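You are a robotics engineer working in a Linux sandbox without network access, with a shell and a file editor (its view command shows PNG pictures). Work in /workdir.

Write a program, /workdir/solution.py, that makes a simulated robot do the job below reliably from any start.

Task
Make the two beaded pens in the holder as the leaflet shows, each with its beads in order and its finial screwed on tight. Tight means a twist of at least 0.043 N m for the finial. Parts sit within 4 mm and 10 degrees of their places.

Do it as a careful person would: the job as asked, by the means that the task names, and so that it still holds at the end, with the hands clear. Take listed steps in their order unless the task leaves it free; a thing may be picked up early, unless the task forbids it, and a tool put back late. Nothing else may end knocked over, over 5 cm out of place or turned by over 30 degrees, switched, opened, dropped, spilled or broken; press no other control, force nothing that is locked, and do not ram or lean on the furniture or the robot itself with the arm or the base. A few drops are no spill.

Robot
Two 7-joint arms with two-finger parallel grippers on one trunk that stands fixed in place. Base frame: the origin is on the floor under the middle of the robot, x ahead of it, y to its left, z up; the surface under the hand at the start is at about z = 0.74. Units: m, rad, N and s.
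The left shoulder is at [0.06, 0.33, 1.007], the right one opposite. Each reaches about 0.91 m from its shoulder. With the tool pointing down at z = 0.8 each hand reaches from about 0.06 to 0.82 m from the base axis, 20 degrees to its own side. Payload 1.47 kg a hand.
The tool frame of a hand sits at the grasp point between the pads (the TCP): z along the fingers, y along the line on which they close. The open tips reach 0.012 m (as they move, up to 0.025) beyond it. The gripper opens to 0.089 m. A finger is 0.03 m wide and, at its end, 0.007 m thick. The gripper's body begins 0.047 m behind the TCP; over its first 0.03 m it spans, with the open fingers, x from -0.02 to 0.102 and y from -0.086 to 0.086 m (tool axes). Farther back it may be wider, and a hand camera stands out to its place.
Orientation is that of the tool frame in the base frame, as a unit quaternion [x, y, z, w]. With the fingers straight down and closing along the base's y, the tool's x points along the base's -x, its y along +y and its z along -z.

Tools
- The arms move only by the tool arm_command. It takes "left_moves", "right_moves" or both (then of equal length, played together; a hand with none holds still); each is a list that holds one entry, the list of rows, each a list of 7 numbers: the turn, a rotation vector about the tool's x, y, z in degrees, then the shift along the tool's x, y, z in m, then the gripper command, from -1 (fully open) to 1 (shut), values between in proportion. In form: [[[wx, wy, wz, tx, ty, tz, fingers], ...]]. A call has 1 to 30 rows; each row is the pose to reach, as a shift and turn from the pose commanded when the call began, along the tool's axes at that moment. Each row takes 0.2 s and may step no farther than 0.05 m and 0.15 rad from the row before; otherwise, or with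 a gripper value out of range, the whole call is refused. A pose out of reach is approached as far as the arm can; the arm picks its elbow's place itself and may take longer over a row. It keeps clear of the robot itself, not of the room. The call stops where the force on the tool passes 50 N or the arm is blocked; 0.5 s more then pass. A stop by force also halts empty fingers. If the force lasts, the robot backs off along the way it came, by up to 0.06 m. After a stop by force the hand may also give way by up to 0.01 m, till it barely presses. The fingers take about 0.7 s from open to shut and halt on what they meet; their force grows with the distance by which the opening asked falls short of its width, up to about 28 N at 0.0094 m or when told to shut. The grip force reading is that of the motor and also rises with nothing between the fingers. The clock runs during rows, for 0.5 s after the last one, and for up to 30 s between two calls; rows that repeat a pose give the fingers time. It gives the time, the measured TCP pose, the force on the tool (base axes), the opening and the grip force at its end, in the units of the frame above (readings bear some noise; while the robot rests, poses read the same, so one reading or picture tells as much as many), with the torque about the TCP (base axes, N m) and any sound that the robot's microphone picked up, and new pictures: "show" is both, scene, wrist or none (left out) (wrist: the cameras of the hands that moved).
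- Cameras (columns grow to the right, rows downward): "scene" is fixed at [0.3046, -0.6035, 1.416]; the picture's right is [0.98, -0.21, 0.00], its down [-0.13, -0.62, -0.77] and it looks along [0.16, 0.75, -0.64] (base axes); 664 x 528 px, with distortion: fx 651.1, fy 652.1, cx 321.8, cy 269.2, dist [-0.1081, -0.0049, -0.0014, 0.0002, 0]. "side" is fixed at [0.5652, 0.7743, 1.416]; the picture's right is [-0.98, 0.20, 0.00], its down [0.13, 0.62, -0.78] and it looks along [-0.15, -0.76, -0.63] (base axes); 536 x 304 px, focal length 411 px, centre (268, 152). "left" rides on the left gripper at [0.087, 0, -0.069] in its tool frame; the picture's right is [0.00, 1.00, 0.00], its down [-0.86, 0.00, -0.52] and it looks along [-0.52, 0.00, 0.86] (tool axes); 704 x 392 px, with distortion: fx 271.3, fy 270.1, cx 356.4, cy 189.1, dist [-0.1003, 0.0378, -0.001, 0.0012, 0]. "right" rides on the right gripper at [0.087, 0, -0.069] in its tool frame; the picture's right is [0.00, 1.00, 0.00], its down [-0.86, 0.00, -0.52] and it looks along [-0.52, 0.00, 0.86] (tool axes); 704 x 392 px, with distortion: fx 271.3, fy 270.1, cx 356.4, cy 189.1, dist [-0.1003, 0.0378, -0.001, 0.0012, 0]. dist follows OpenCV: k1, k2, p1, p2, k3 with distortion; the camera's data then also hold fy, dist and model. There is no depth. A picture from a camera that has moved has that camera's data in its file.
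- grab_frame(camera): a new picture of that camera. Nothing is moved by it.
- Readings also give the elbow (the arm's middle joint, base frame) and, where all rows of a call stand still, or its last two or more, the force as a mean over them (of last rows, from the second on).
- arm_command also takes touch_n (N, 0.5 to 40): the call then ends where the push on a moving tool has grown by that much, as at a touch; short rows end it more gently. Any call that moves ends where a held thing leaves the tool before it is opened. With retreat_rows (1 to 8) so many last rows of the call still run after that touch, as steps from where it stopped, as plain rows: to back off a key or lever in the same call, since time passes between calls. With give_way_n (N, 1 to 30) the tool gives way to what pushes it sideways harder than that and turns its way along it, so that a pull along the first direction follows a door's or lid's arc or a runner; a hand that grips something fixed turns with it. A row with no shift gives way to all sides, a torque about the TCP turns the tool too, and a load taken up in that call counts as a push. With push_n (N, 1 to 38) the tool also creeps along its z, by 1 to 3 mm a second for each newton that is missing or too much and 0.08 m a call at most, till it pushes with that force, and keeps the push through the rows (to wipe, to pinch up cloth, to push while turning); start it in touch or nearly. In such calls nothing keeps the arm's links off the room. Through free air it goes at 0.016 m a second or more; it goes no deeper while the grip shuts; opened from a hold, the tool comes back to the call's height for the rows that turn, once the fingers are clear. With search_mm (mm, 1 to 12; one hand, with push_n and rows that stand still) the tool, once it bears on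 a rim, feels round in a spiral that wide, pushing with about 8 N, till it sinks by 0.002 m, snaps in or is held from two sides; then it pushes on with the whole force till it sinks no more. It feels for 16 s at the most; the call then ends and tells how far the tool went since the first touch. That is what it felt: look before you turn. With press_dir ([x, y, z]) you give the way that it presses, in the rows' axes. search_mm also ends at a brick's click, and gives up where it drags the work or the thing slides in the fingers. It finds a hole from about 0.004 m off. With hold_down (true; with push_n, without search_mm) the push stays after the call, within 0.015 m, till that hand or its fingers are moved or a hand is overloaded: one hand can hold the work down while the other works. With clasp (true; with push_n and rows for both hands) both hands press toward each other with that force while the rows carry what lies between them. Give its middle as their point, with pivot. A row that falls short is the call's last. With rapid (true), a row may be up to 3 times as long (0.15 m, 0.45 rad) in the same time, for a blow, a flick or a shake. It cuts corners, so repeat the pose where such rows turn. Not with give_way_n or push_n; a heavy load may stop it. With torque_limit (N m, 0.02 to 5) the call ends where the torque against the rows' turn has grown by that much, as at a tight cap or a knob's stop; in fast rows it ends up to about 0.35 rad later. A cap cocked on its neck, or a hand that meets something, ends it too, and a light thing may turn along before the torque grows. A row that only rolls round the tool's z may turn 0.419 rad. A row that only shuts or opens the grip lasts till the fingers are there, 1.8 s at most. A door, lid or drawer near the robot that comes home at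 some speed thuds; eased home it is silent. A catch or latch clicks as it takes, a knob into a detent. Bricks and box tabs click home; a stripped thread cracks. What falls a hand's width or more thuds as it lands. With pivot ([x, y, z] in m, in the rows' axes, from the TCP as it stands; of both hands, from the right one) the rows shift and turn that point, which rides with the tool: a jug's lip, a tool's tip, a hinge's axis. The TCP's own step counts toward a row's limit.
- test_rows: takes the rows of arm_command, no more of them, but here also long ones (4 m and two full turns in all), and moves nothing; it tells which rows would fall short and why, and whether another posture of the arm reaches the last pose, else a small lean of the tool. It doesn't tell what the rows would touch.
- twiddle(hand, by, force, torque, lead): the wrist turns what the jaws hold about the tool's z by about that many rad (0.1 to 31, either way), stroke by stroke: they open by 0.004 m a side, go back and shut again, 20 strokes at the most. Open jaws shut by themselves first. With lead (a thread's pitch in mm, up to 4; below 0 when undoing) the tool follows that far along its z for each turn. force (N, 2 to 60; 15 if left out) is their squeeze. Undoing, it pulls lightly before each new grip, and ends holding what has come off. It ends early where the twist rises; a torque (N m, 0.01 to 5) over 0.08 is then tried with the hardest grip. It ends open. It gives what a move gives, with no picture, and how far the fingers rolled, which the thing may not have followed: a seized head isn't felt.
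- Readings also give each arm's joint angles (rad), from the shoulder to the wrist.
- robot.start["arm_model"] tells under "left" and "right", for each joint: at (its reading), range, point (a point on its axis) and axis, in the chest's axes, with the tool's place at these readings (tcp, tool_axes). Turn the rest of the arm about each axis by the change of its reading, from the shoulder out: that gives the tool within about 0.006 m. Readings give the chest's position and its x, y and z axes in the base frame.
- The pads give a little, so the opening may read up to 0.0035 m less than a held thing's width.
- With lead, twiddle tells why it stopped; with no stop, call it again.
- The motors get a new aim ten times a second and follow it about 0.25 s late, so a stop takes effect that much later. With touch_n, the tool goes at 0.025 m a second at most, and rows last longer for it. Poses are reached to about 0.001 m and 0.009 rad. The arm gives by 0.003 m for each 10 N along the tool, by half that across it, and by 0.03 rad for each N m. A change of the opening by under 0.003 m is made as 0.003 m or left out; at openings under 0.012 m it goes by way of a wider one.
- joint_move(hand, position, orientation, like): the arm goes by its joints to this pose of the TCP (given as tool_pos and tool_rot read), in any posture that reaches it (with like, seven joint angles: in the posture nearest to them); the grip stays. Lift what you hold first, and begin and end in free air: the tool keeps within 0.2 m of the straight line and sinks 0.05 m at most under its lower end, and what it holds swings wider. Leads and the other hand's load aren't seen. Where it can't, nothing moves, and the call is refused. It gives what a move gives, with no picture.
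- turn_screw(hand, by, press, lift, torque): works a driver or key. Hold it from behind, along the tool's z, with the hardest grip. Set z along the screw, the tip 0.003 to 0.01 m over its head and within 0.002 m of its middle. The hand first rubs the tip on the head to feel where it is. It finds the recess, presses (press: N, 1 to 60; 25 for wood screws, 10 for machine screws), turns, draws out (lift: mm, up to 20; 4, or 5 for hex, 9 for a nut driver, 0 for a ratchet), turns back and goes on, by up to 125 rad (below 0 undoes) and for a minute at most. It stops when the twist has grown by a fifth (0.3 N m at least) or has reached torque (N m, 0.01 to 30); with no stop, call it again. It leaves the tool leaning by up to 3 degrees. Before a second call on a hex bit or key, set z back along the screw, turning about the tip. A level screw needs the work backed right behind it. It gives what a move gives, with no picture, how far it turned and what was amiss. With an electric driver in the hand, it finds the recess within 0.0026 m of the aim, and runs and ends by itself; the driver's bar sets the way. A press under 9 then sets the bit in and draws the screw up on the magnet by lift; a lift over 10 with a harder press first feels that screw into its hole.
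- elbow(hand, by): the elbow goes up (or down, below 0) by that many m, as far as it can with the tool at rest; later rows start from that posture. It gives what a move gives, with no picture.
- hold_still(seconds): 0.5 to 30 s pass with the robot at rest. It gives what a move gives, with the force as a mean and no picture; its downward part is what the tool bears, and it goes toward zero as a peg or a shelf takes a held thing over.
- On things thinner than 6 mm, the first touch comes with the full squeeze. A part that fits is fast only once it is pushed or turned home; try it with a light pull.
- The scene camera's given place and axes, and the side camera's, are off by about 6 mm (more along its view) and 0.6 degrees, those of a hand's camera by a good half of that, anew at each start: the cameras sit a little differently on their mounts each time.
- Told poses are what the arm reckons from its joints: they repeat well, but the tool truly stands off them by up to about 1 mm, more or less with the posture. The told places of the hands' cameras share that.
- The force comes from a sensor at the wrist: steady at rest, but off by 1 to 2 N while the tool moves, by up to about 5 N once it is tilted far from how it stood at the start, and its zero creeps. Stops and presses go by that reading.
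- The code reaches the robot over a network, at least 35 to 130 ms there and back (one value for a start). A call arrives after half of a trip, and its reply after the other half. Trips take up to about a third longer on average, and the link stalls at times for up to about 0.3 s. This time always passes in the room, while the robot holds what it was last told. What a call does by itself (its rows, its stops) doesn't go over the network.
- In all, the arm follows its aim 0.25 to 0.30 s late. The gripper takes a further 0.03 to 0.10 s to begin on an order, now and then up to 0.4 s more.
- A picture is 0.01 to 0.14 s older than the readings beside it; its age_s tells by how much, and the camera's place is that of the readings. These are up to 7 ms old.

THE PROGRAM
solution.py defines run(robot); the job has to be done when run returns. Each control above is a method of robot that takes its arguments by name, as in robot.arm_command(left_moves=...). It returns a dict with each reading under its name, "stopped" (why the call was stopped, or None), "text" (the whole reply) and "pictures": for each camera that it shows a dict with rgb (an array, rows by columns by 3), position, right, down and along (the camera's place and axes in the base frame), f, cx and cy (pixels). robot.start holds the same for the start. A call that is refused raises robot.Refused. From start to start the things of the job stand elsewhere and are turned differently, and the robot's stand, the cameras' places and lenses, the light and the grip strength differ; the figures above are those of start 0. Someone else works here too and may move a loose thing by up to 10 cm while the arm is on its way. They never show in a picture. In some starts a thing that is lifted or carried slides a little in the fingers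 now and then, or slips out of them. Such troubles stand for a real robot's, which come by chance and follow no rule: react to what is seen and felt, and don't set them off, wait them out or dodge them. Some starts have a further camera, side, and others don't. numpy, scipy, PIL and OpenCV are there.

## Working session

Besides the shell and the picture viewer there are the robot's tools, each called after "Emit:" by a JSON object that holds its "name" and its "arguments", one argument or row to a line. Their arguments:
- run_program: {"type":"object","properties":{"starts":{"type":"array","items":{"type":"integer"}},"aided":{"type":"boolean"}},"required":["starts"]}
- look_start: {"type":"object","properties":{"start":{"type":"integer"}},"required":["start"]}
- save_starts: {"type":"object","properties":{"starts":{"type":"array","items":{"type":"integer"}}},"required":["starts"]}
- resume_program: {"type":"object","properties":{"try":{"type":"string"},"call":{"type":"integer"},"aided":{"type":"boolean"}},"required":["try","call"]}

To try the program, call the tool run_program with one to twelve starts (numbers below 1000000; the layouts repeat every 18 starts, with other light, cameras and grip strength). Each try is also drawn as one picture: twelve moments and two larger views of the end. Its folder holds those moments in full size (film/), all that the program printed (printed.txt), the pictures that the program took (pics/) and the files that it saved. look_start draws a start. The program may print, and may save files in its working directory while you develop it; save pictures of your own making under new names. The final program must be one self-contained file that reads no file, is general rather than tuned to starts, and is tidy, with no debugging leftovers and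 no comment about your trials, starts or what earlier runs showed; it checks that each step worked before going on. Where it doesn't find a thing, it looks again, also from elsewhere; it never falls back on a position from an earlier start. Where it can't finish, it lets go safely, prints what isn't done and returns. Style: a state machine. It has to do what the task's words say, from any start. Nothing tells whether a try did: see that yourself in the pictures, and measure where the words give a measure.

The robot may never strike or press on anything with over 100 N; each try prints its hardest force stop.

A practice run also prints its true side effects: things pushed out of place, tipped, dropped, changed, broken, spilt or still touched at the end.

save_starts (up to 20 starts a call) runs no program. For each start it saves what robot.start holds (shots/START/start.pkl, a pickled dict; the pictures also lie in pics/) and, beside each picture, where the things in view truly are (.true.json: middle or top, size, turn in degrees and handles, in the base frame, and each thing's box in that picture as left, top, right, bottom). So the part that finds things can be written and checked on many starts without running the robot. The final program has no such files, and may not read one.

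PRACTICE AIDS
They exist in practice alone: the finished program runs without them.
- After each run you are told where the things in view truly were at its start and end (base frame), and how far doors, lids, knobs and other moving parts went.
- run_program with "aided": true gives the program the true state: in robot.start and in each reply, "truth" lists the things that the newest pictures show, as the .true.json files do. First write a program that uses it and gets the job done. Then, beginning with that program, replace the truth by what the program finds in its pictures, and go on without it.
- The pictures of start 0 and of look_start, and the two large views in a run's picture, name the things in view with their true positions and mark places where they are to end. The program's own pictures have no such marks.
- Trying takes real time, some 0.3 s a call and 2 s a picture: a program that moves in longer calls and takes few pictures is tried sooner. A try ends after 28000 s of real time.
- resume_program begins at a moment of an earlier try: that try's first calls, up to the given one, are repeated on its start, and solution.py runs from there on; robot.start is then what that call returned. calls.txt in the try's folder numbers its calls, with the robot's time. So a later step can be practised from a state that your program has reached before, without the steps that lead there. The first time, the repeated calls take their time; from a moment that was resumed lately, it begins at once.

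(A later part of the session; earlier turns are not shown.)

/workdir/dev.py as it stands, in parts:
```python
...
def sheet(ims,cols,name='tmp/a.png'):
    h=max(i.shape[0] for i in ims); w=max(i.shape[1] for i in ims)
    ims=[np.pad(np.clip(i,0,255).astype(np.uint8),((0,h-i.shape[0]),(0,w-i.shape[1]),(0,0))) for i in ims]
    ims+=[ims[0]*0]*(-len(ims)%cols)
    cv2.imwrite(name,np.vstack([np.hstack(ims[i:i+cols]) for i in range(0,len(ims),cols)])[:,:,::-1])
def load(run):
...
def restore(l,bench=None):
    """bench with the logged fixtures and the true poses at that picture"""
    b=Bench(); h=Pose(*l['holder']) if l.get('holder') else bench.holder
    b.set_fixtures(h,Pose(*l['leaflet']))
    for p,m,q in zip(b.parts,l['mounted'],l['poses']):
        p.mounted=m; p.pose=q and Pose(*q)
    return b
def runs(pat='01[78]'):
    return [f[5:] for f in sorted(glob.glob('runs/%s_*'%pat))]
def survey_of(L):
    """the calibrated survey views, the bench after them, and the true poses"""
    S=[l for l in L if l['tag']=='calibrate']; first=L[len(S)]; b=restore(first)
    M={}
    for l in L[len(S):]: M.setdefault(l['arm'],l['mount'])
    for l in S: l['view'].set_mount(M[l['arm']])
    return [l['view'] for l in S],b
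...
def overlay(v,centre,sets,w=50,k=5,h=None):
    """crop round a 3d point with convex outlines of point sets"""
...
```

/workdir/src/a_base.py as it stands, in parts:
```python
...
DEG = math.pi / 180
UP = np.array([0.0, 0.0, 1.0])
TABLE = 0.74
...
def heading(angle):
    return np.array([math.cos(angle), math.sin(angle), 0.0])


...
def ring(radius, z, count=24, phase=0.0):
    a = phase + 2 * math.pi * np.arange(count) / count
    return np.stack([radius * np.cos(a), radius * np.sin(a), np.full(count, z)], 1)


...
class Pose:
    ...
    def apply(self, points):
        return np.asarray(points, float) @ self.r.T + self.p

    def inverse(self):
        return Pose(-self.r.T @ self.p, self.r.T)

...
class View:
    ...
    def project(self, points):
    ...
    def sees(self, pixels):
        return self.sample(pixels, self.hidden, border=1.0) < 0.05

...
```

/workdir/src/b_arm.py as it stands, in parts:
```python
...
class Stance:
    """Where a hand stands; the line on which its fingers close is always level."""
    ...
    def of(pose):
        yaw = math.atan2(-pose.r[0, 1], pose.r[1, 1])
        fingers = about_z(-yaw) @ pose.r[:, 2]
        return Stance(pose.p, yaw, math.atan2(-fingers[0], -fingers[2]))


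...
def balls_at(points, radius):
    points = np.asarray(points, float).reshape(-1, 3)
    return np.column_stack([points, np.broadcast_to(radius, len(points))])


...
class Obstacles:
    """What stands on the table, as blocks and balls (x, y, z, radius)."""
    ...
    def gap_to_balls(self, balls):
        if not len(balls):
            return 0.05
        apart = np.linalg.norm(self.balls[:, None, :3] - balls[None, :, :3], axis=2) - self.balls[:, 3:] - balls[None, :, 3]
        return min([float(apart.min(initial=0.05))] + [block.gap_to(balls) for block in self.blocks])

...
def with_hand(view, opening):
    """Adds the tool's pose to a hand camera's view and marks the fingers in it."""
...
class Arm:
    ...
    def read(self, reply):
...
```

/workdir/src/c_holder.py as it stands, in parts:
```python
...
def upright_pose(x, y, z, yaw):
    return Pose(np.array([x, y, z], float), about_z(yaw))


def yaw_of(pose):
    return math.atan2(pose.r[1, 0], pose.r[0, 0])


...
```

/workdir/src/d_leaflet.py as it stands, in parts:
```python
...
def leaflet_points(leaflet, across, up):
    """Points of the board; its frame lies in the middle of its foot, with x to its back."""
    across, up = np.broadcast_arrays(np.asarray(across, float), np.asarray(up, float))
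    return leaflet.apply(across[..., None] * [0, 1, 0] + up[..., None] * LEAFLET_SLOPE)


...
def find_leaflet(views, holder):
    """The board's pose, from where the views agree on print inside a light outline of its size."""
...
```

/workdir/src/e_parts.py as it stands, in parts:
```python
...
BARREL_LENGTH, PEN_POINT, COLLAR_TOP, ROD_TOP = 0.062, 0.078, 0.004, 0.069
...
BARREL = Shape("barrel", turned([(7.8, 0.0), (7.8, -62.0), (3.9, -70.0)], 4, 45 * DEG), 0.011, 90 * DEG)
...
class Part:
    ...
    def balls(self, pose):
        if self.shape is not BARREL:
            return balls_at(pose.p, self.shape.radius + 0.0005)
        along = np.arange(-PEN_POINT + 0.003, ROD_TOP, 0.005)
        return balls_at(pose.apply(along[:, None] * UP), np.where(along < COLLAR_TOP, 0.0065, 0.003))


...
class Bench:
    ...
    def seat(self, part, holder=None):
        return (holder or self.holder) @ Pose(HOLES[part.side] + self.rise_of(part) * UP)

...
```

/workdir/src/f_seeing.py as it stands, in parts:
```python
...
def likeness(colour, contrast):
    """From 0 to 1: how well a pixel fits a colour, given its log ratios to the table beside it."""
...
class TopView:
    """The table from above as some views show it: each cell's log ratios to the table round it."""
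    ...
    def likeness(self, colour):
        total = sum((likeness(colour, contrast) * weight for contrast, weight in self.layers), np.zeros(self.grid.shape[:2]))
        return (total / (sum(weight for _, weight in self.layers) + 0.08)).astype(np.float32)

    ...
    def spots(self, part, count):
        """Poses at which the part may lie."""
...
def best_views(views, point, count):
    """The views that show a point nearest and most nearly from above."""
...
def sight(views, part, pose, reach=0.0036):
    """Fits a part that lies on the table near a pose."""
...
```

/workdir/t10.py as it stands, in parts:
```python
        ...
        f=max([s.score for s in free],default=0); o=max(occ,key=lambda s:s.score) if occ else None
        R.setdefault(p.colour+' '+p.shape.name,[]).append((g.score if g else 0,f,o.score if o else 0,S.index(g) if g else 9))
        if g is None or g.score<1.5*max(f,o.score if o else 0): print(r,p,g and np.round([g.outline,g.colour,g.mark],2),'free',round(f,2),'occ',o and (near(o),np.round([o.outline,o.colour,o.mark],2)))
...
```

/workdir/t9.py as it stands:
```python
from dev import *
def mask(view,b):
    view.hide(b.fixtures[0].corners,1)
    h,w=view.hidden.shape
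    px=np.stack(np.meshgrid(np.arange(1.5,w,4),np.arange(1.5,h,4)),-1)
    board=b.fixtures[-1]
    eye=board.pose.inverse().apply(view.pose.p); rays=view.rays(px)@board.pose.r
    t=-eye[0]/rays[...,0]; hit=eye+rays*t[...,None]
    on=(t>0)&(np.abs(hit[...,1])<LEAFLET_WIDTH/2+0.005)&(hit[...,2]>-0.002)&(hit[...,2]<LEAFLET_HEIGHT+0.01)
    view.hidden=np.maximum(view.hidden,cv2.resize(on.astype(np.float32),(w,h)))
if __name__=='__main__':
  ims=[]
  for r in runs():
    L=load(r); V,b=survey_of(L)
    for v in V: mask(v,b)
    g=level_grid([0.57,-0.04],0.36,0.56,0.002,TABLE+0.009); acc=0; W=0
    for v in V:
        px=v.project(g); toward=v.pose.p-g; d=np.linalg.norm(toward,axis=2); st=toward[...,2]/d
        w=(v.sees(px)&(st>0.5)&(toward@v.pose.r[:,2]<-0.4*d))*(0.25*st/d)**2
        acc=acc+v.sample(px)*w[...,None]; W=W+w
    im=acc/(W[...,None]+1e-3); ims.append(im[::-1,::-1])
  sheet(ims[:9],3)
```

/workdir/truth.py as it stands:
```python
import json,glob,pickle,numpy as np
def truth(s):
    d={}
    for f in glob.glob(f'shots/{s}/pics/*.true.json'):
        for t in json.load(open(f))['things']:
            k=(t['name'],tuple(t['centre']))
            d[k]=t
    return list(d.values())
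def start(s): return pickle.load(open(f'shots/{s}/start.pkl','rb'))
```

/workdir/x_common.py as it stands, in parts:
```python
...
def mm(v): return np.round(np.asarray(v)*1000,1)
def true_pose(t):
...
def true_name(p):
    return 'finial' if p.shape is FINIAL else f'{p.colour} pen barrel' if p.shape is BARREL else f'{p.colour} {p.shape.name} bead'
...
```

```bash
cd /workdir && sed -i 's/S.index(g) if g else 9/[s is g for s in S].index(True) if g else 9/' t10.py && python t10.py
```

```text
017_start1 pink barrel (left pen) [0.8  1.   0.68] free 0.01 occ ('pinkbarrel', array([0.78, 1.  , 0.42]))
017_start1 teal barrel (right pen) [0.75 1.   0.52] free 0.03 occ ('tealbarrel', array([0.72, 1.  , 0.59]))
017_start1 chrome finial (right pen) [0.66 1.   0.81] free 0.41 occ ('whitedisc', array([0.47, 0.96, 0.87]))
017_start1 chrome finial (left pen) [0.54 0.92 1.  ] free 0.41 occ ('whitedisc', array([0.47, 0.96, 0.87]))
017_start1 0.4 2.4
017_start5 pink barrel (left pen) [0.82 1.   0.63] free 0.01 occ ('pinkbarrel', array([0.8 , 1.  , 0.31]))
017_start5 teal barrel (right pen) [0.77 1.   0.84] free 0.16 occ ('tealbarrel', array([0.76, 1.  , 0.25]))
017_start5 chrome finial (right pen) None free 0.42 occ ('whitedisc', array([0.52, 0.81, 0.77]))
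017_start5 chrome finial (left pen) None free 0.42 occ ('whitedisc', array([0.52, 0.81, 0.77]))
017_start5 0.4 2.4
018_start10 pink barrel (left pen) [0.82 1.   0.62] free 0.04 occ ('pinkbarrel', array([0.79, 1.  , 0.11]))
018_start10 teal barrel (right pen) [0.82 1.   0.94] free 0.18 occ ('tealbarrel', array([0.79, 1.  , 0.11]))
018_start10 chrome finial (right pen) [0.64 0.72 0.85] free 0.23 occ ('whitedisc', array([0.53, 0.81, 0.92]))
018_start10 chrome finial (left pen) None free 0.23 occ ('whitedisc', array([0.53, 0.81, 0.92]))
018_start10 0.4 2.4
018_start11 pink barrel (left pen) [0.83 1.   0.43] free 0.01 occ ('pinkbarrel', array([0.82, 1.  , 0.19]))
018_start11 teal barrel (right pen) [0.75 1.   0.15] free 0.04 occ ('tealbarrel', array([0.71, 1.  , 0.11]))
018_start11 chrome finial (right pen) None free 0.19 occ ('whitedisc', array([0.51, 0.83, 1.  ]))
018_start11 chrome finial (left pen) [0.52 0.68 0.78] free 0.19 occ ('whitedisc', array([0.51, 0.83, 1.  ]))
018_start11 0.4 2.4
018_start16 pink barrel (left pen) [0.79 1.   0.63] free 0.05 occ ('pinkbarrel', array([0.75, 0.98, 0.15]))
018_start16 teal barrel (right pen) [0.73 1.   0.8 ] free 0.02 occ ('tealbarrel', array([0.7 , 1.  , 0.34]))
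018_start16 chrome finial (right pen) [0.64 0.9  1.  ] free 0.35 occ ('whitedisc', array([0.52, 0.91, 0.71]))
018_start16 0.4 2.3
018_start2 pink barrel (left pen) [0.82 1.   0.77] free 0.03 occ ('pinkbarrel', array([0.8 , 1.  , 0.32]))
018_start2 teal barrel (right pen) [0.67 1.   0.6 ] free 0.01 occ ('tealbarrel', array([0.65, 1.  , 0.2 ]))
018_start2 0.4 2.3
018_start3 pink barrel (left pen) [0.8  1.   0.78] free 0.03 occ ('pinkbarrel', array([0.77, 1.  , 0.15]))
018_start3 teal barrel (right pen) [0.69 1.   0.8 ] free 0.03 occ ('tealbarrel', array([0.65, 1.  , 0.08]))
018_start3 chrome finial (right pen) [0.68 0.96 0.64] free 0.29 occ ('whitedisc', array([0.5 , 0.92, 0.56]))
018_start3 0.4 2.3
018_start6 pink barrel (left pen) [0.81 1.   0.5 ] free 0.02 occ ('pinkbarrel', array([0.79, 1.  , 0.3 ]))
018_start6 teal barrel (right pen) [0.8  1.   0.64] free 0.04 occ ('tealbarrel', array([0.77, 1.  , 0.3 ]))
018_start6 0.4 2.3
018_start7 pink barrel (left pen) [0.8  1.   0.74] free 0.04 occ ('pinkbarrel', array([0.76, 1.  , 0.1 ]))
018_start7 teal barrel (right pen) [0.77 1.   0.67] free 0.14 occ ('tealbarrel', array([0.72, 1.  , 0.1 ]))
018_start7 chrome finial (left pen) None free 0 occ ('tealbarrel', array([0.45, 0.84, 1.  ]))
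018_start7 0.4 2.5
018_start8 pink barrel (left pen) [0.79 1.   0.9 ] free 0.05 occ ('pinkbarrel', array([0.75, 1.  , 0.1 ]))
018_start8 teal barrel (right pen) [0.74 1.   0.58] free 0.03 occ ('tealbarrel', array([0.71, 1.  , 0.06]))
018_start8 chrome finial (right pen) [0.62 0.88 0.83] free 0.24 occ ('whitedisc', array([0.54, 0.88, 0.96]))
018_start8 chrome finial (left pen) [0.68 0.96 0.98] free 0.24 occ ('whitedisc', array([0.54, 0.88, 0.96]))
018_start8 0.4 2.4
pink barrel true min 0.69 free max 0.05 occ max 0.64 rank 0.0
teal barrel true min 0.56 free max 0.18 occ max 0.63 rank 1.0
green cube true min 0.74 free max 0.0 occ max 0.0 rank 0.0
red round true min 0.76 free max 0.0 occ max 0.0 rank 0.0
black disc true min 0.61 free max 0.14 occ max 0.11 rank 0.0
white disc true min 0.58 free max 0.38 occ max 0.32 rank 0.0
blue round true min 0.65 free max 0.09 occ max 0.01 rank 0.0
orange hexagon true min 0.75 free max 0.0 occ max 0.0 rank 0.0
teal disc true min 0.57 free max 0.11 occ max 0.29 rank 0.0
pink disc true min 0.78 free max 0.08 occ max 0.37 rank 0.0
purple hexagon true min 0.49 free max 0.08 occ max 0.02 rank 0.0
yellow cube true min 0.83 free max 0.26 occ max 0.0 rank 0.0
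chrome finial true min 0.0 free max 0.42 occ max 0.47 rank 9.0
```

```bash
cd /workdir && cat > t11.py <<'E'
from t9 import *
import dev
ims=[];maps=[]
for r in runs():
    L=load(r); V,b=survey_of(L)
    for v in V:
        v.hidden[:]=0; with_hand(v,0.032); mask(v,b)
    top=TopView(V,[0.56,-0.04],0.3,0.5,TABLE)
    p=b.parts[-1]
    m=top.likeness('chrome'); im=np.dstack([m*255]*3).astype(np.uint8).copy()
    for q in b.parts[-2:]:
        c=((q.pose.p-top.grid[0,0])/0.002); cv2.circle(im,(int(c[1]),int(c[0])),9,(0,255,0))
    maps.append(im[::-1,::-1])
    S=[sight(V,p,pose) for pose in top.spots(p,30)]
    row=[]
    def near(s): return min(Obstacles([],[q.balls(q.pose)]).gap_to_balls(balls_at(s.pose.p,0)) for q in b.parts)<0.003
    print(r,[(i,round(s.score,2)) for i,s in enumerate(S) if min(np.linalg.norm(s.pose.p-q.pose.p) for q in b.parts[-2:])<0.004],[(i,round(s.score,2)) for i,s in enumerate(S) if not near(s) and s.score>0.2])
    F=sorted([s for s in S if not near(s)],key=lambda s:-s.score)[:2]
    for pose in [q.pose for q in b.parts[-2:]]+[s.pose for s in F]:
        vs=best_views(V,pose.p,3)
        ims+=[overlay(v,pose.p,[],36,3) for v in (vs*3)[:3]]
sheet(ims,12); sheet(maps[:9],3,'tmp/b.png')
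E
python t11.py
```

```text
017_start1 [(0, 0.62), (1, 0.5)] [(2, 0.41), (5, 0.31), (6, 0.37), (7, 0.4), (11, 0.26), (13, 0.3), (15, 0.23), (16, 0.29), (17, 0.32), (19, 0.32), (20, 0.29), (21, 0.21), (27, 0.34)]
017_start5 [(6, 0.37), (8, 0.38)] [(0, 0.22), (2, 0.27), (3, 0.42), (10, 0.33), (11, 0.37), (13, 0.24), (14, 0.37)]
018_start10 [(4, 0.44), (14, 0.29)] [(0, 0.24), (2, 0.23), (8, 0.23), (9, 0.28), (12, 0.3), (13, 0.23), (16, 0.28), (18, 0.28), (22, 0.21), (25, 0.26), (29, 0.28)]
018_start11 [(3, 0.33)] [(1, 0.31), (2, 0.23), (4, 0.25), (7, 0.23), (9, 0.21), (11, 0.36), (13, 0.24), (16, 0.31), (17, 0.3), (20, 0.39), (22, 0.32), (23, 0.29), (25, 0.3)]
018_start16 [(3, 0.57), (5, 0.65)] [(0, 0.33), (2, 0.3), (4, 0.35), (6, 0.21), (7, 0.25), (10, 0.22), (13, 0.37), (16, 0.32), (17, 0.33), (18, 0.29), (19, 0.33)]
018_start2 [(0, 0.56), (1, 0.65)] [(3, 0.24), (4, 0.28), (6, 0.55), (10, 0.41), (21, 0.6), (25, 0.61)]
018_start3 [(0, 0.58), (1, 0.64)] [(3, 0.29), (4, 0.22), (6, 0.22), (11, 0.24), (14, 0.32), (19, 0.33)]
018_start6 [(0, 0.76), (1, 0.64)] [(3, 0.21), (5, 0.35), (6, 0.37), (7, 0.32), (8, 0.37), (12, 0.29), (16, 0.23), (18, 0.2), (19, 0.25), (21, 0.23), (22, 0.22), (23, 0.2), (24, 0.23), (26, 0.2)]
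018_start7 [(0, 0.72), (9, 0.49)] [(4, 0.25), (5, 0.31), (7, 0.37), (19, 0.27), (20, 0.41), (23, 0.47), (24, 0.35), (26, 0.2)]
018_start8 [(1, 0.65), (2, 0.52)] [(4, 0.24), (5, 0.25), (6, 0.29), (7, 0.42), (9, 0.64), (12, 0.2), (14, 0.49), (15, 0.45), (17, 0.35), (20, 0.4), (22, 0.34), (25, 0.61), (28, 0.64)]
```

View /workdir/tmp/a.png

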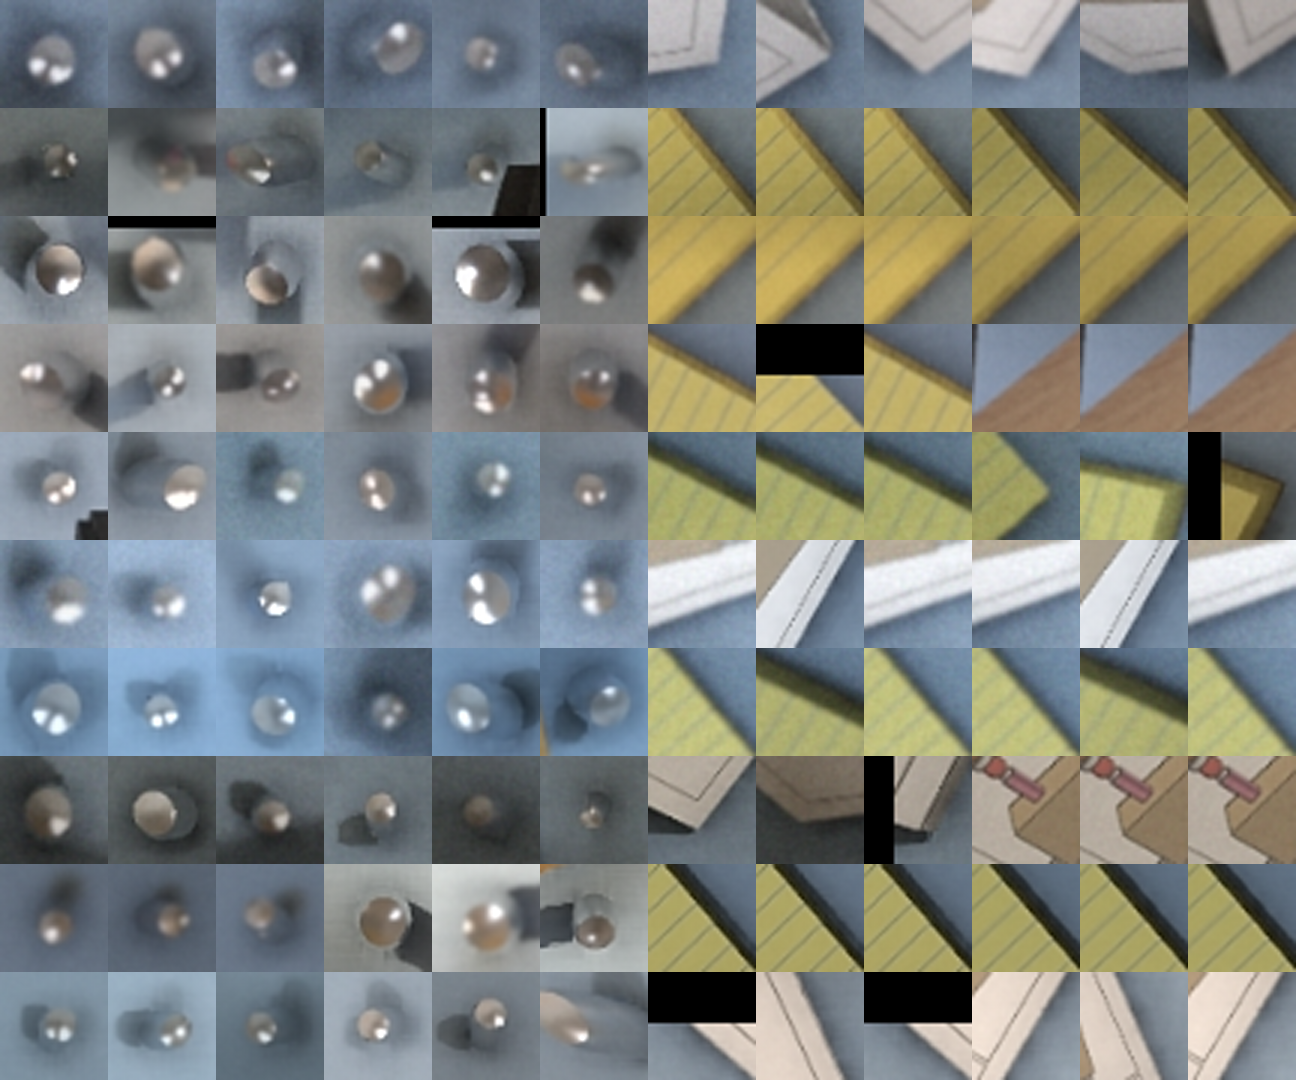

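View /workdir/tmp/b.png

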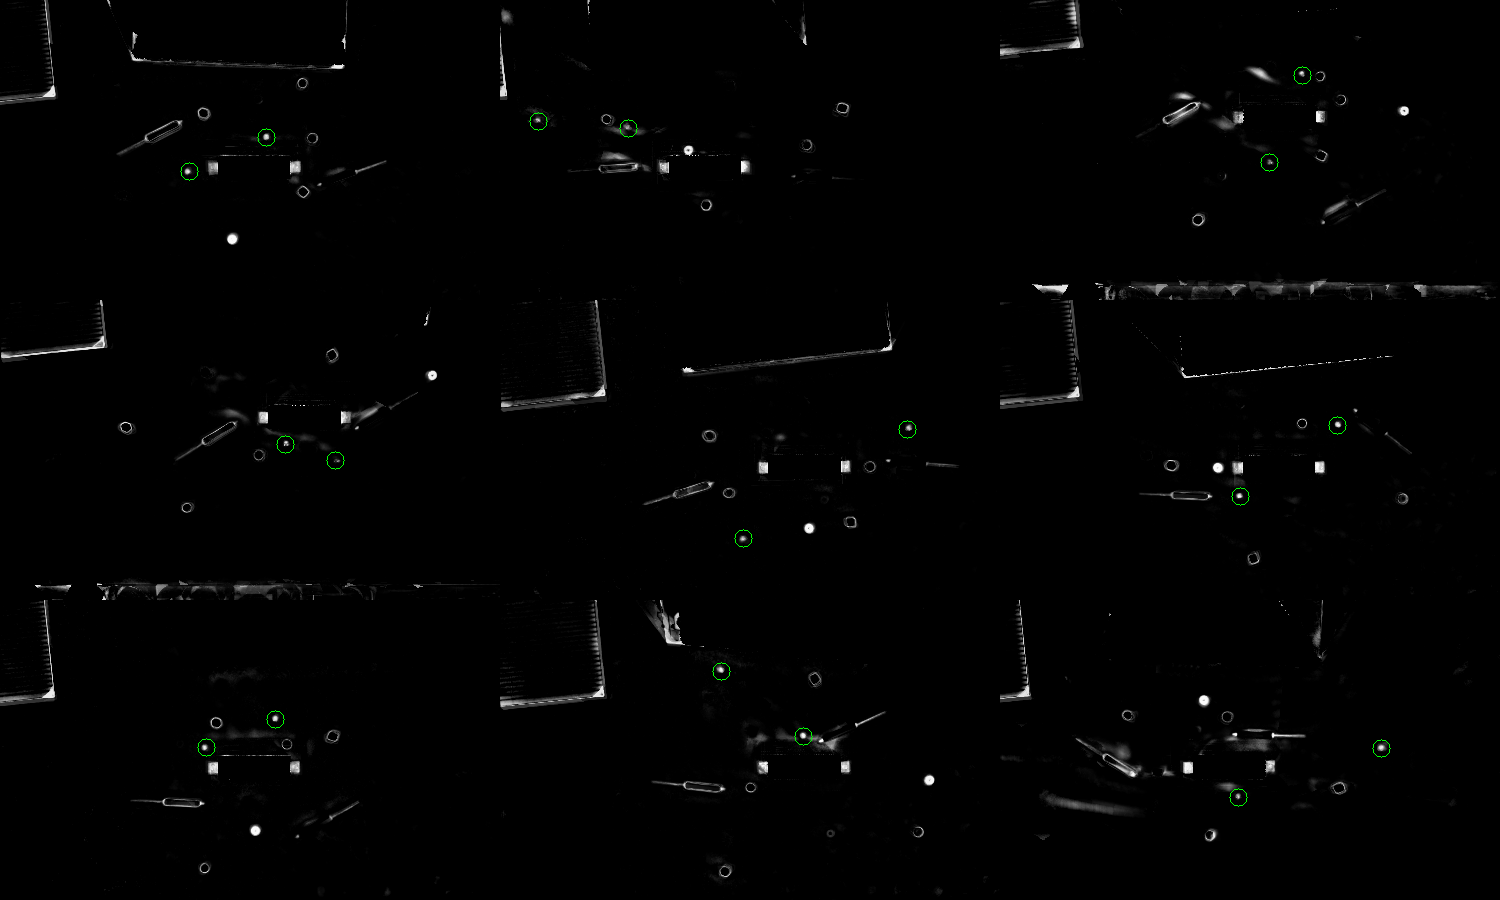

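```bash
cd /workdir && cat > t12.py <<'E'
from dev import *
LF=pickle.load(open('tmp/leaflets.pkl','rb'))
for r in runs():
    n=int(r.split('start')[1]); L=load(r); V,b=survey_of(L)
    T=upright_pose(LF[n][0],LF[n][1],TABLE,LF[n][2])
    def err(p): d=T.inverse()@p; return mm(d.p[:2]),round(yaw_of(d)/DEG,1)
    for v in V: v.hidden[:]=0; with_hand(v,0.032)
    foot=leaflet_points(b.leaflet,np.linspace(-0.21,0.21,15)[:,None],np.array([0,0.1])[None]).reshape(-1,3)
    W=sorted(V,key=lambda v:-(v.sees(v.project(foot))&((foot-v.pose.p)@v.pose.r[:,2]>0.1)).mean())[:5]
    t0=time.process_time(); q=find_leaflet(W,b.holder)
    print(r,err(b.leaflet),err(q),round(time.process_time()-t0,1))
E
python t12.py
```

```text
017_start1 (array([1.7, 1.4]), 0.0) (array([-8.4,  7.1]), 0.0) 1.1
017_start5 (array([-3.4,  6.6]), 0.0) (array([8.5, 8. ]), 0.0) 1.1
018_start10 (array([1.3, 0.9]), 0.0) (array([-3.6, -2.4]), 0.0) 1.1
018_start11 (array([-0.3, -3.5]), -0.0) (array([ 3.9, -9.1]), 2.0) 1.1
018_start16 (array([-0.8,  0.9]), 0.0) (array([-15.,  -4.]), 0.0) 1.1
018_start2 (array([-1.3,  0.7]), 0.0) (array([-4.7,  1.6]), 0.0) 1.0
018_start3 (array([-3.9, -0.2]), -0.0) (array([-1.7, -8.4]), 2.0) 1.1
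018_start6 (array([ 0.3, -1.5]), -0.0) (array([-2.7, 32.5]), 2.0) 1.0
018_start7 (array([-2.7,  1.4]), 0.0) (array([-2. , -0.2]), 0.0) 1.0
018_start8 (array([ 1.5, -2.8]), 2.0) (array([-7.6,  0.5]), 2.0) 1.0
```

```bash
cd /workdir && python - <<'E'
s=open('t12.py').read()
s=s.replace("T=upright_pose(LF[n][0],LF[n][1],TABLE,LF[n][2])","t=[t for t in truth(n) if t['name']=='leaflet'][0]; y=(t['yaw']+90)*DEG; T=upright_pose(*(np.array(t['centre'])-0.0965*heading(y))[:2],TABLE,y); print(t['yaw'],t['size'],end=' ')")
s=s.replace("    print(r,err","    v=W[0]; im=v.rgb.astype(np.uint8).copy()\n    for pp,c in ((T,(0,255,0)),(b.leaflet,(255,0,0)),(q,(0,0,255))):\n        cv2.polylines(im,[v.project(np.vstack([leaflet_points(pp,-0.21,np.linspace(0.1,0,5)),leaflet_points(pp,np.linspace(-0.21,0.21,20),0),leaflet_points(pp,0.21,np.linspace(0,0.1,5))])).round().astype(np.int32)],False,c)\n    ims.append(im)\n    print(r,err")
s=s.replace("for r in runs():","ims=[]\nfor r in runs():")+"sheet(ims[:8],2)\n"
open('t12.py','w').write(s)
E
python t12.py
```

```text
Traceback (most recent call last):
  File "/workdir/t12.py", line 6, in <module>
    t=[t for t in truth(n) if t['name']=='leaflet'][0]; y=(t['yaw']+90)*DEG; T=upright_pose(*(np.array(t['centre'])-0.0965*heading(y))[:2],TABLE,y); print(t['yaw'],t['size'],end=' ')
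      ~~~~~~~~~~~~~~~~~~~~~~~~~~~~~~~~~~~~~~~~~~~~~^^^
IndexError: list index out of range
```

View /workdir/tmp/a.png

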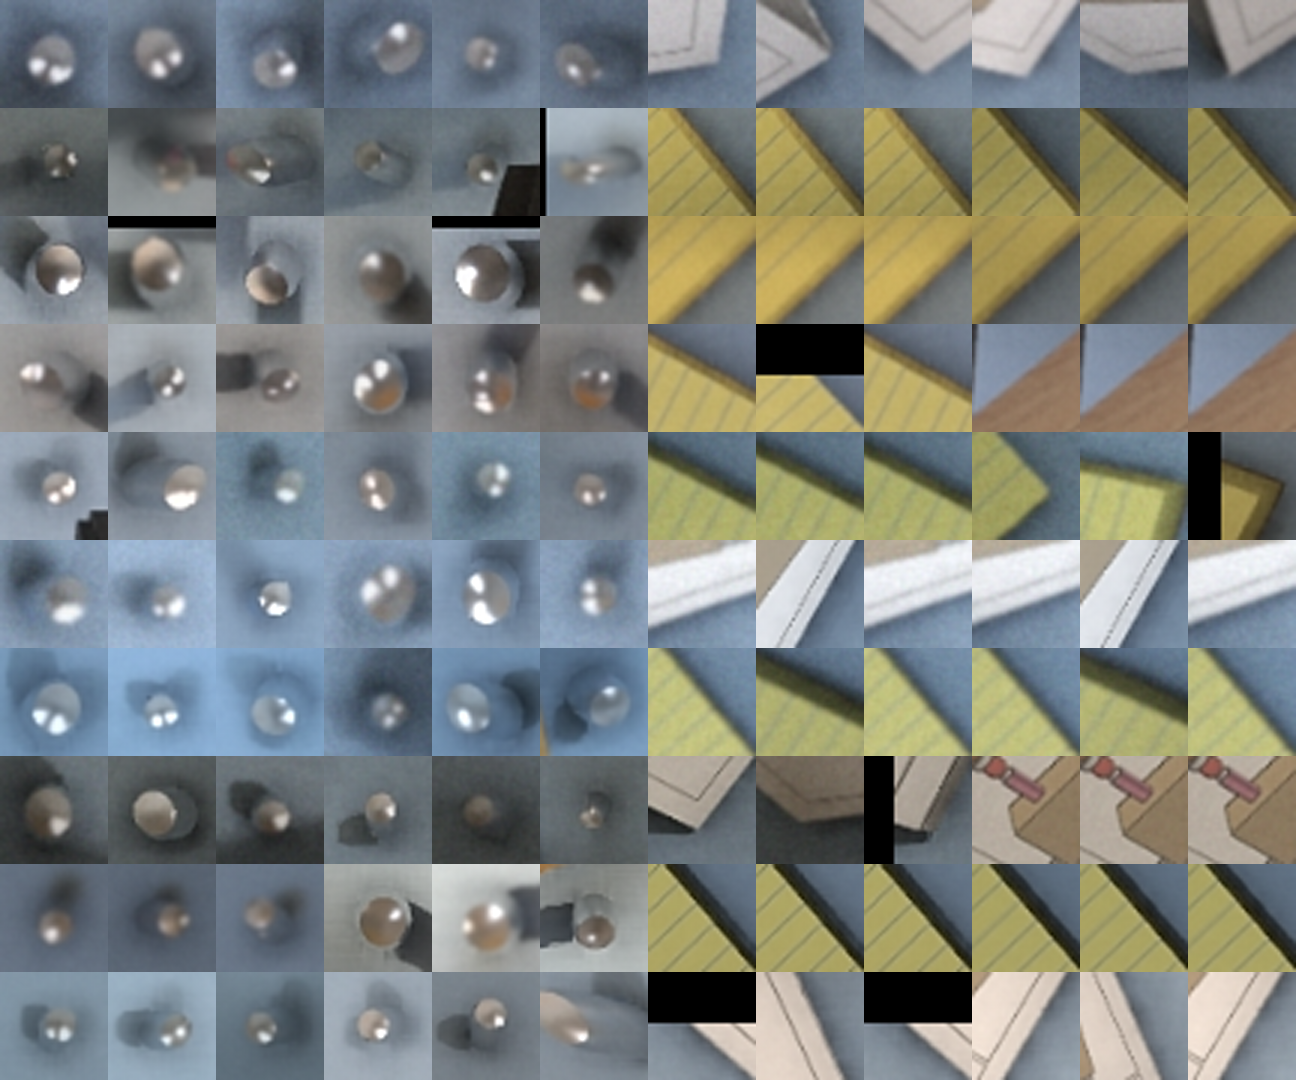

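```bash
cd /workdir && python - <<'E'
s=open('t12.py').read()
a=s.index("    t=[t for t in truth"); e=s.index("\n",a)
s=s[:a]+"    T=b.leaflet"+s[e:]
open('t12.py','w').write(s)
E
python t12.py >/dev/null
```

```text
(no output)
```

View /workdir/tmp/a.png

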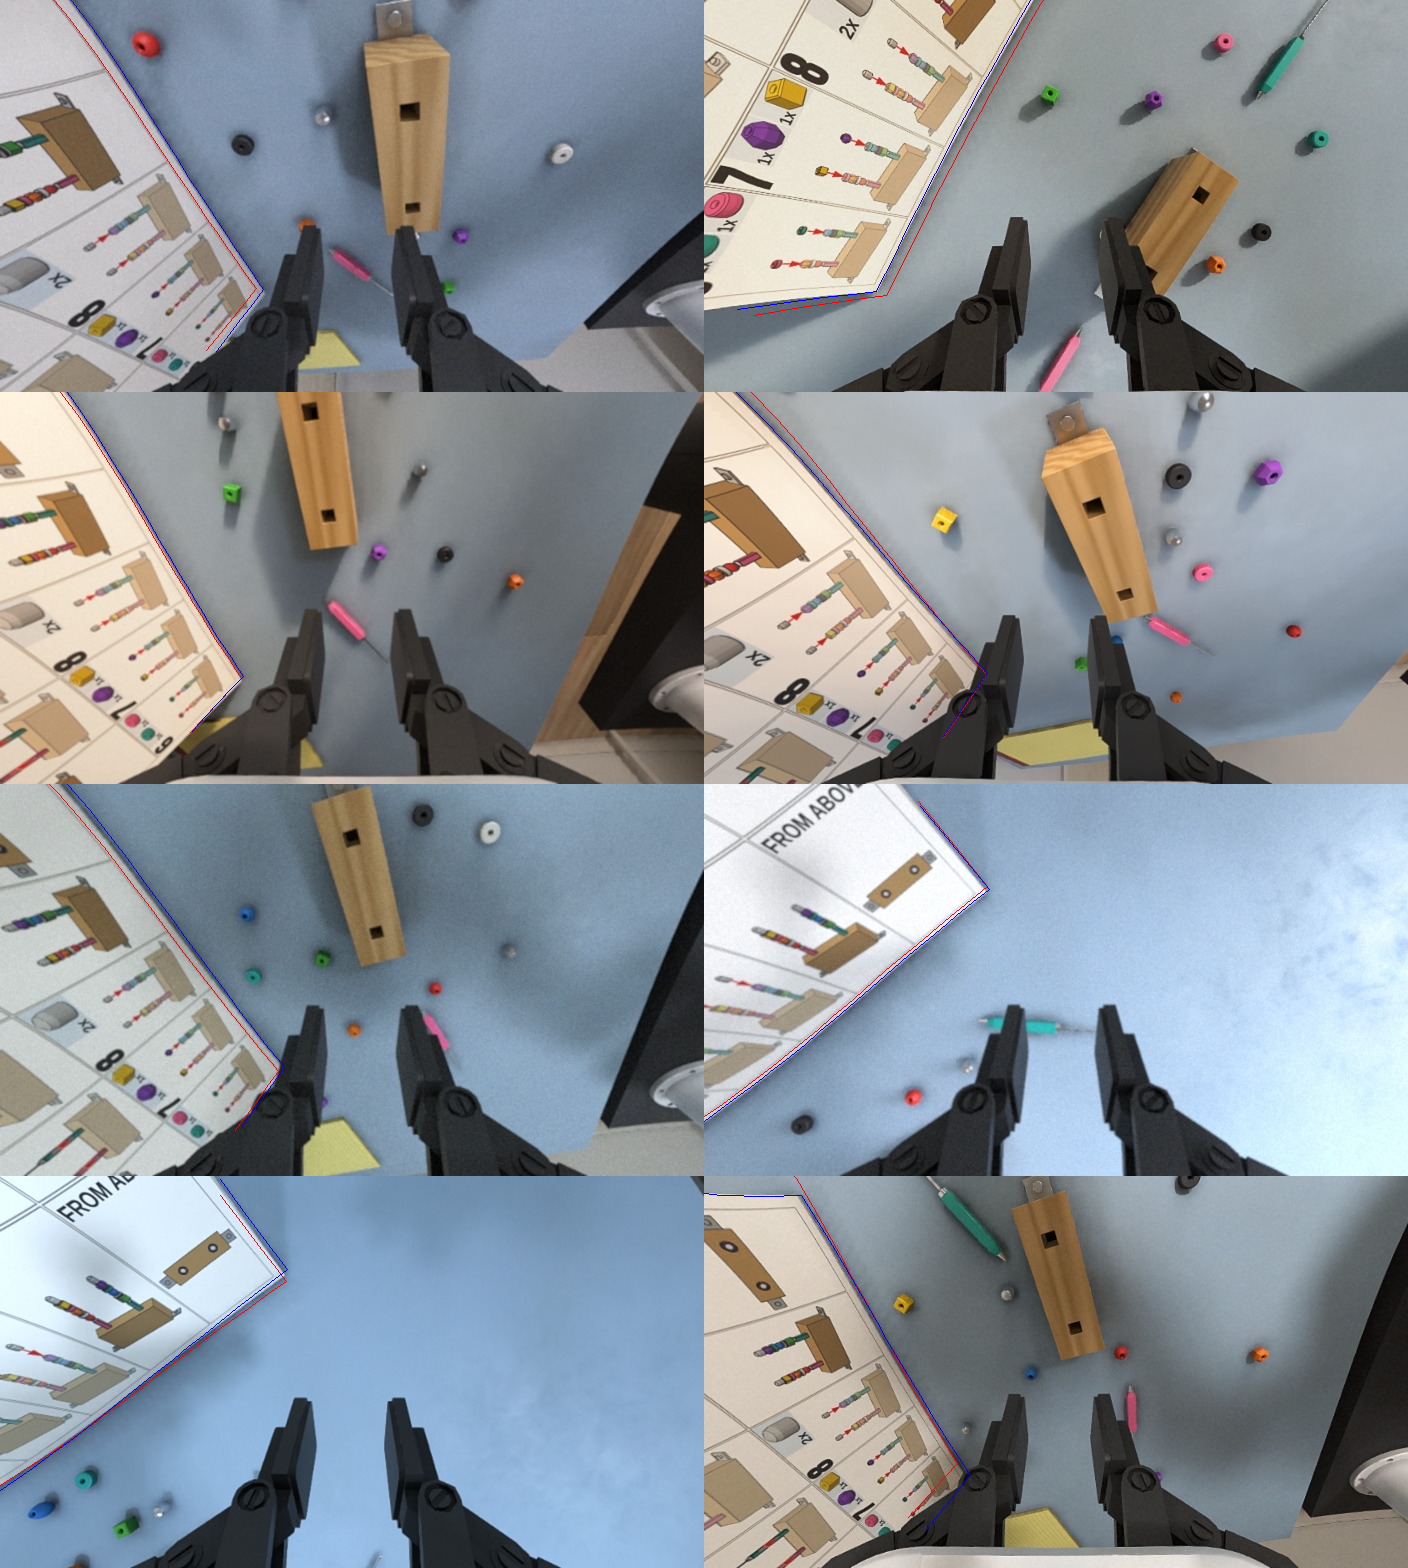

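```bash
cd /workdir && cat > t13.py <<'E'
from dev import *
R={}
for r in runs():
    for l in load(r):
        if l['tag'] not in('align','set_aside') or not l['held']: continue
        b=restore(l); p=b.parts[l['part']]; tool=Pose(*l['tool']); held=Pose(*l['held']); e=tool@held
        c=[t for t in l['truth'] if t['name']==true_name(p)]; c.sort(key=lambda t:np.linalg.norm(np.array(t['centre'])-e.p))
        if not c: continue
        d=(true_pose(c[0]).p-e.p)*1000; dt=tool.r.T@d
        R.setdefault((l['tag'],p.shape.name),[]).append(dt)
        if np.linalg.norm(d)>1.9 or (c[0]['tilt']>1 and c[0]['tilt']<88): print(r,l['tag'],p,'world',d.round(1),'tool',dt.round(1),c[0]['tilt'],round(Stance.of(tool).pitch/DEG))
for k,x in R.items(): print(k,len(x),np.mean(x,0).round(2),np.std(x,0).round(2))
E
python t13.py
```

```text
017_start1 set_aside pink barrel (left pen) world [2.5 3.  0.2] tool [ 1.4 -3.7 -0.2] 90 0
017_start1 align purple hexagon (right pen) world [ 0.7 -0.9 -1.9] tool [0.7 0.9 1.9] 1 0
018_start2 align green cube (right pen) world [-1.8 -1.3  0.3] tool [-1.8  1.3 -0.3] 0 0
018_start3 align pink barrel (left pen) world [2.8 0.7 1.5] tool [ 2.7 -0.7  1.7] 1 60
('set_aside', 'cube') 3 [-0.37  0.01  0.06] [0.56 0.13 0.26]
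('set_aside', 'finial') 5 [ 0.29  0.2  -0.07] [0.36 0.67 0.34]
('set_aside', 'barrel') 1 [ 1.35 -3.7  -0.2 ] [0. 0. 0.]
('align', 'barrel') 20 [-0.08  0.14  0.1 ] [0.92 0.47 0.54]
('align', 'cube') 20 [-0.4  -0.09 -0.06] [0.51 0.45 0.34]
('align', 'round') 20 [-0.03  0.36  0.13] [0.49 0.39 0.5 ]
('align', 'disc') 40 [ 0.19  0.17 -0.03] [0.53 0.34 0.48]
('align', 'hexagon') 20 [0.13 0.2  0.04] [0.55 0.49 0.66]
('align', 'finial') 20 [-0.05  0.01 -0.23] [0.51 0.37 0.39]
('set_aside', 'disc') 8 [-0.21  0.03 -0.04] [0.41 0.27 0.46]
('set_aside', 'hexagon') 4 [-0.35  0.06  0.26] [0.57 0.52 0.27]
```

```bash
cd /workdir && cat > t14.py <<'E'
from dev import *
ims=[]
for r in runs():
    for l in load(r):
        if l['tag'] not in('align',) or not l['held']: continue
        b=restore(l); p=b.parts[l['part']]; tool=Pose(*l['tool']); held=Pose(*l['held']); e=tool@held; v=l['view']
        if p.shape is not BARREL: continue
        sets=[(e.apply(BARREL.points),(0,255,0)),(e.apply(ring(0.005,COLLAR_TOP)),(255,0,0)),(e.apply([[0,0,COLLAR_TOP],[0,0,ROD_TOP]]),(0,0,255)),(e.apply([[0,0,-0.07],[0,0,-PEN_POINT]]),(255,255,0))]
        ims.append(overlay(v,e.apply([0,0,0]),[],50,3,170)); ims.append(overlay(v,e.apply([0,0,0]),sets,50,3,170))
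sheet(ims[:30],10)
E
python t14.py
```

```text
(no output)
```

View /workdir/tmp/a.png

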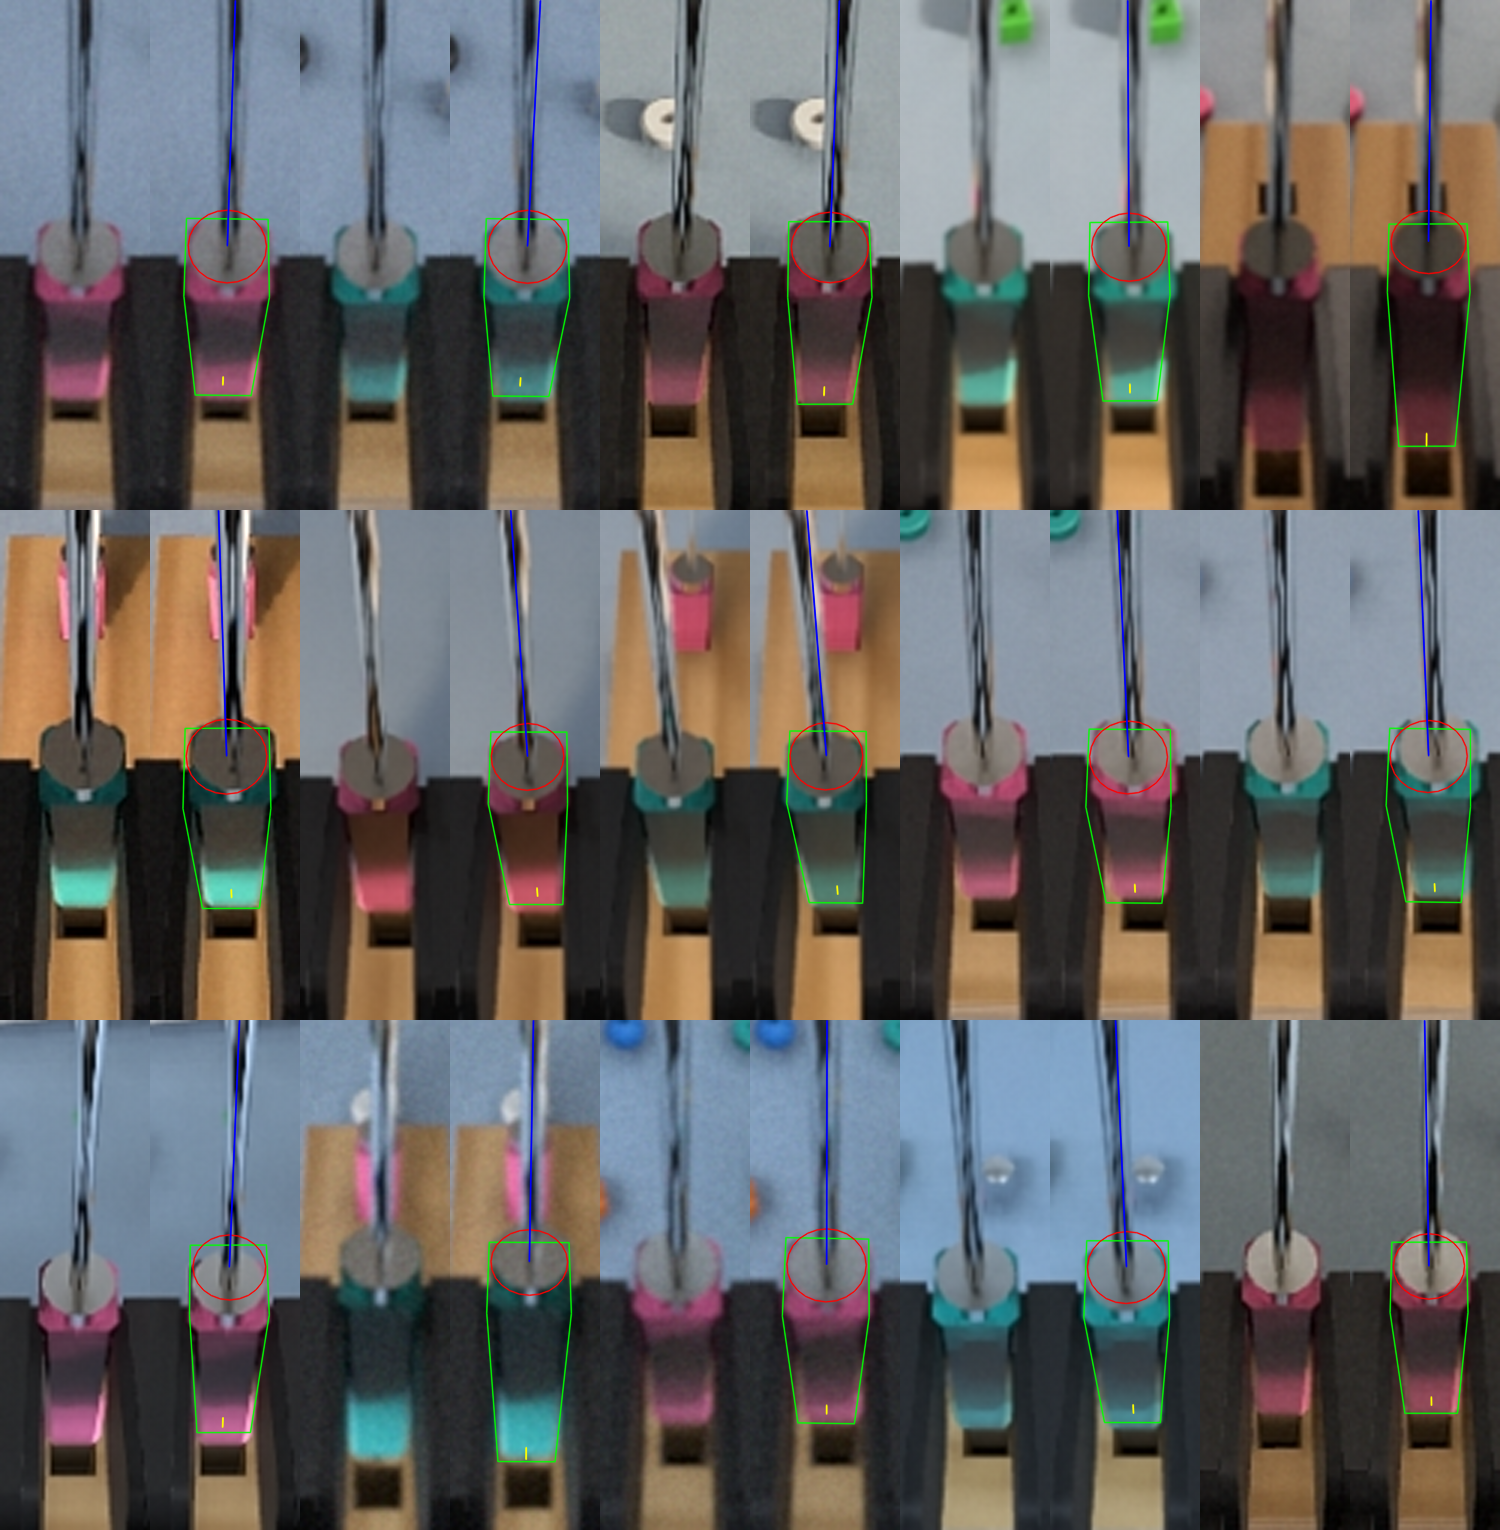

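```bash
cd /workdir && cat > t14.py <<'E'
from dev import *
ims=[]
for r in runs()[4:7]:
    for l in load(r):
        if l['tag'] not in('verify','start_finial'): continue
        b=restore(l); p=b.parts[l['part']]; v=l['view']; e=b.seat(p)
        if l['part'] in (3,5,7,9): continue
        ims.append(overlay(v,e.p-UP*0.01,[(e.apply(p.shape.points),(0,255,0))],72,2,110))
sheet(ims,11)
E
python t14.py
```

```text
(no output)
```

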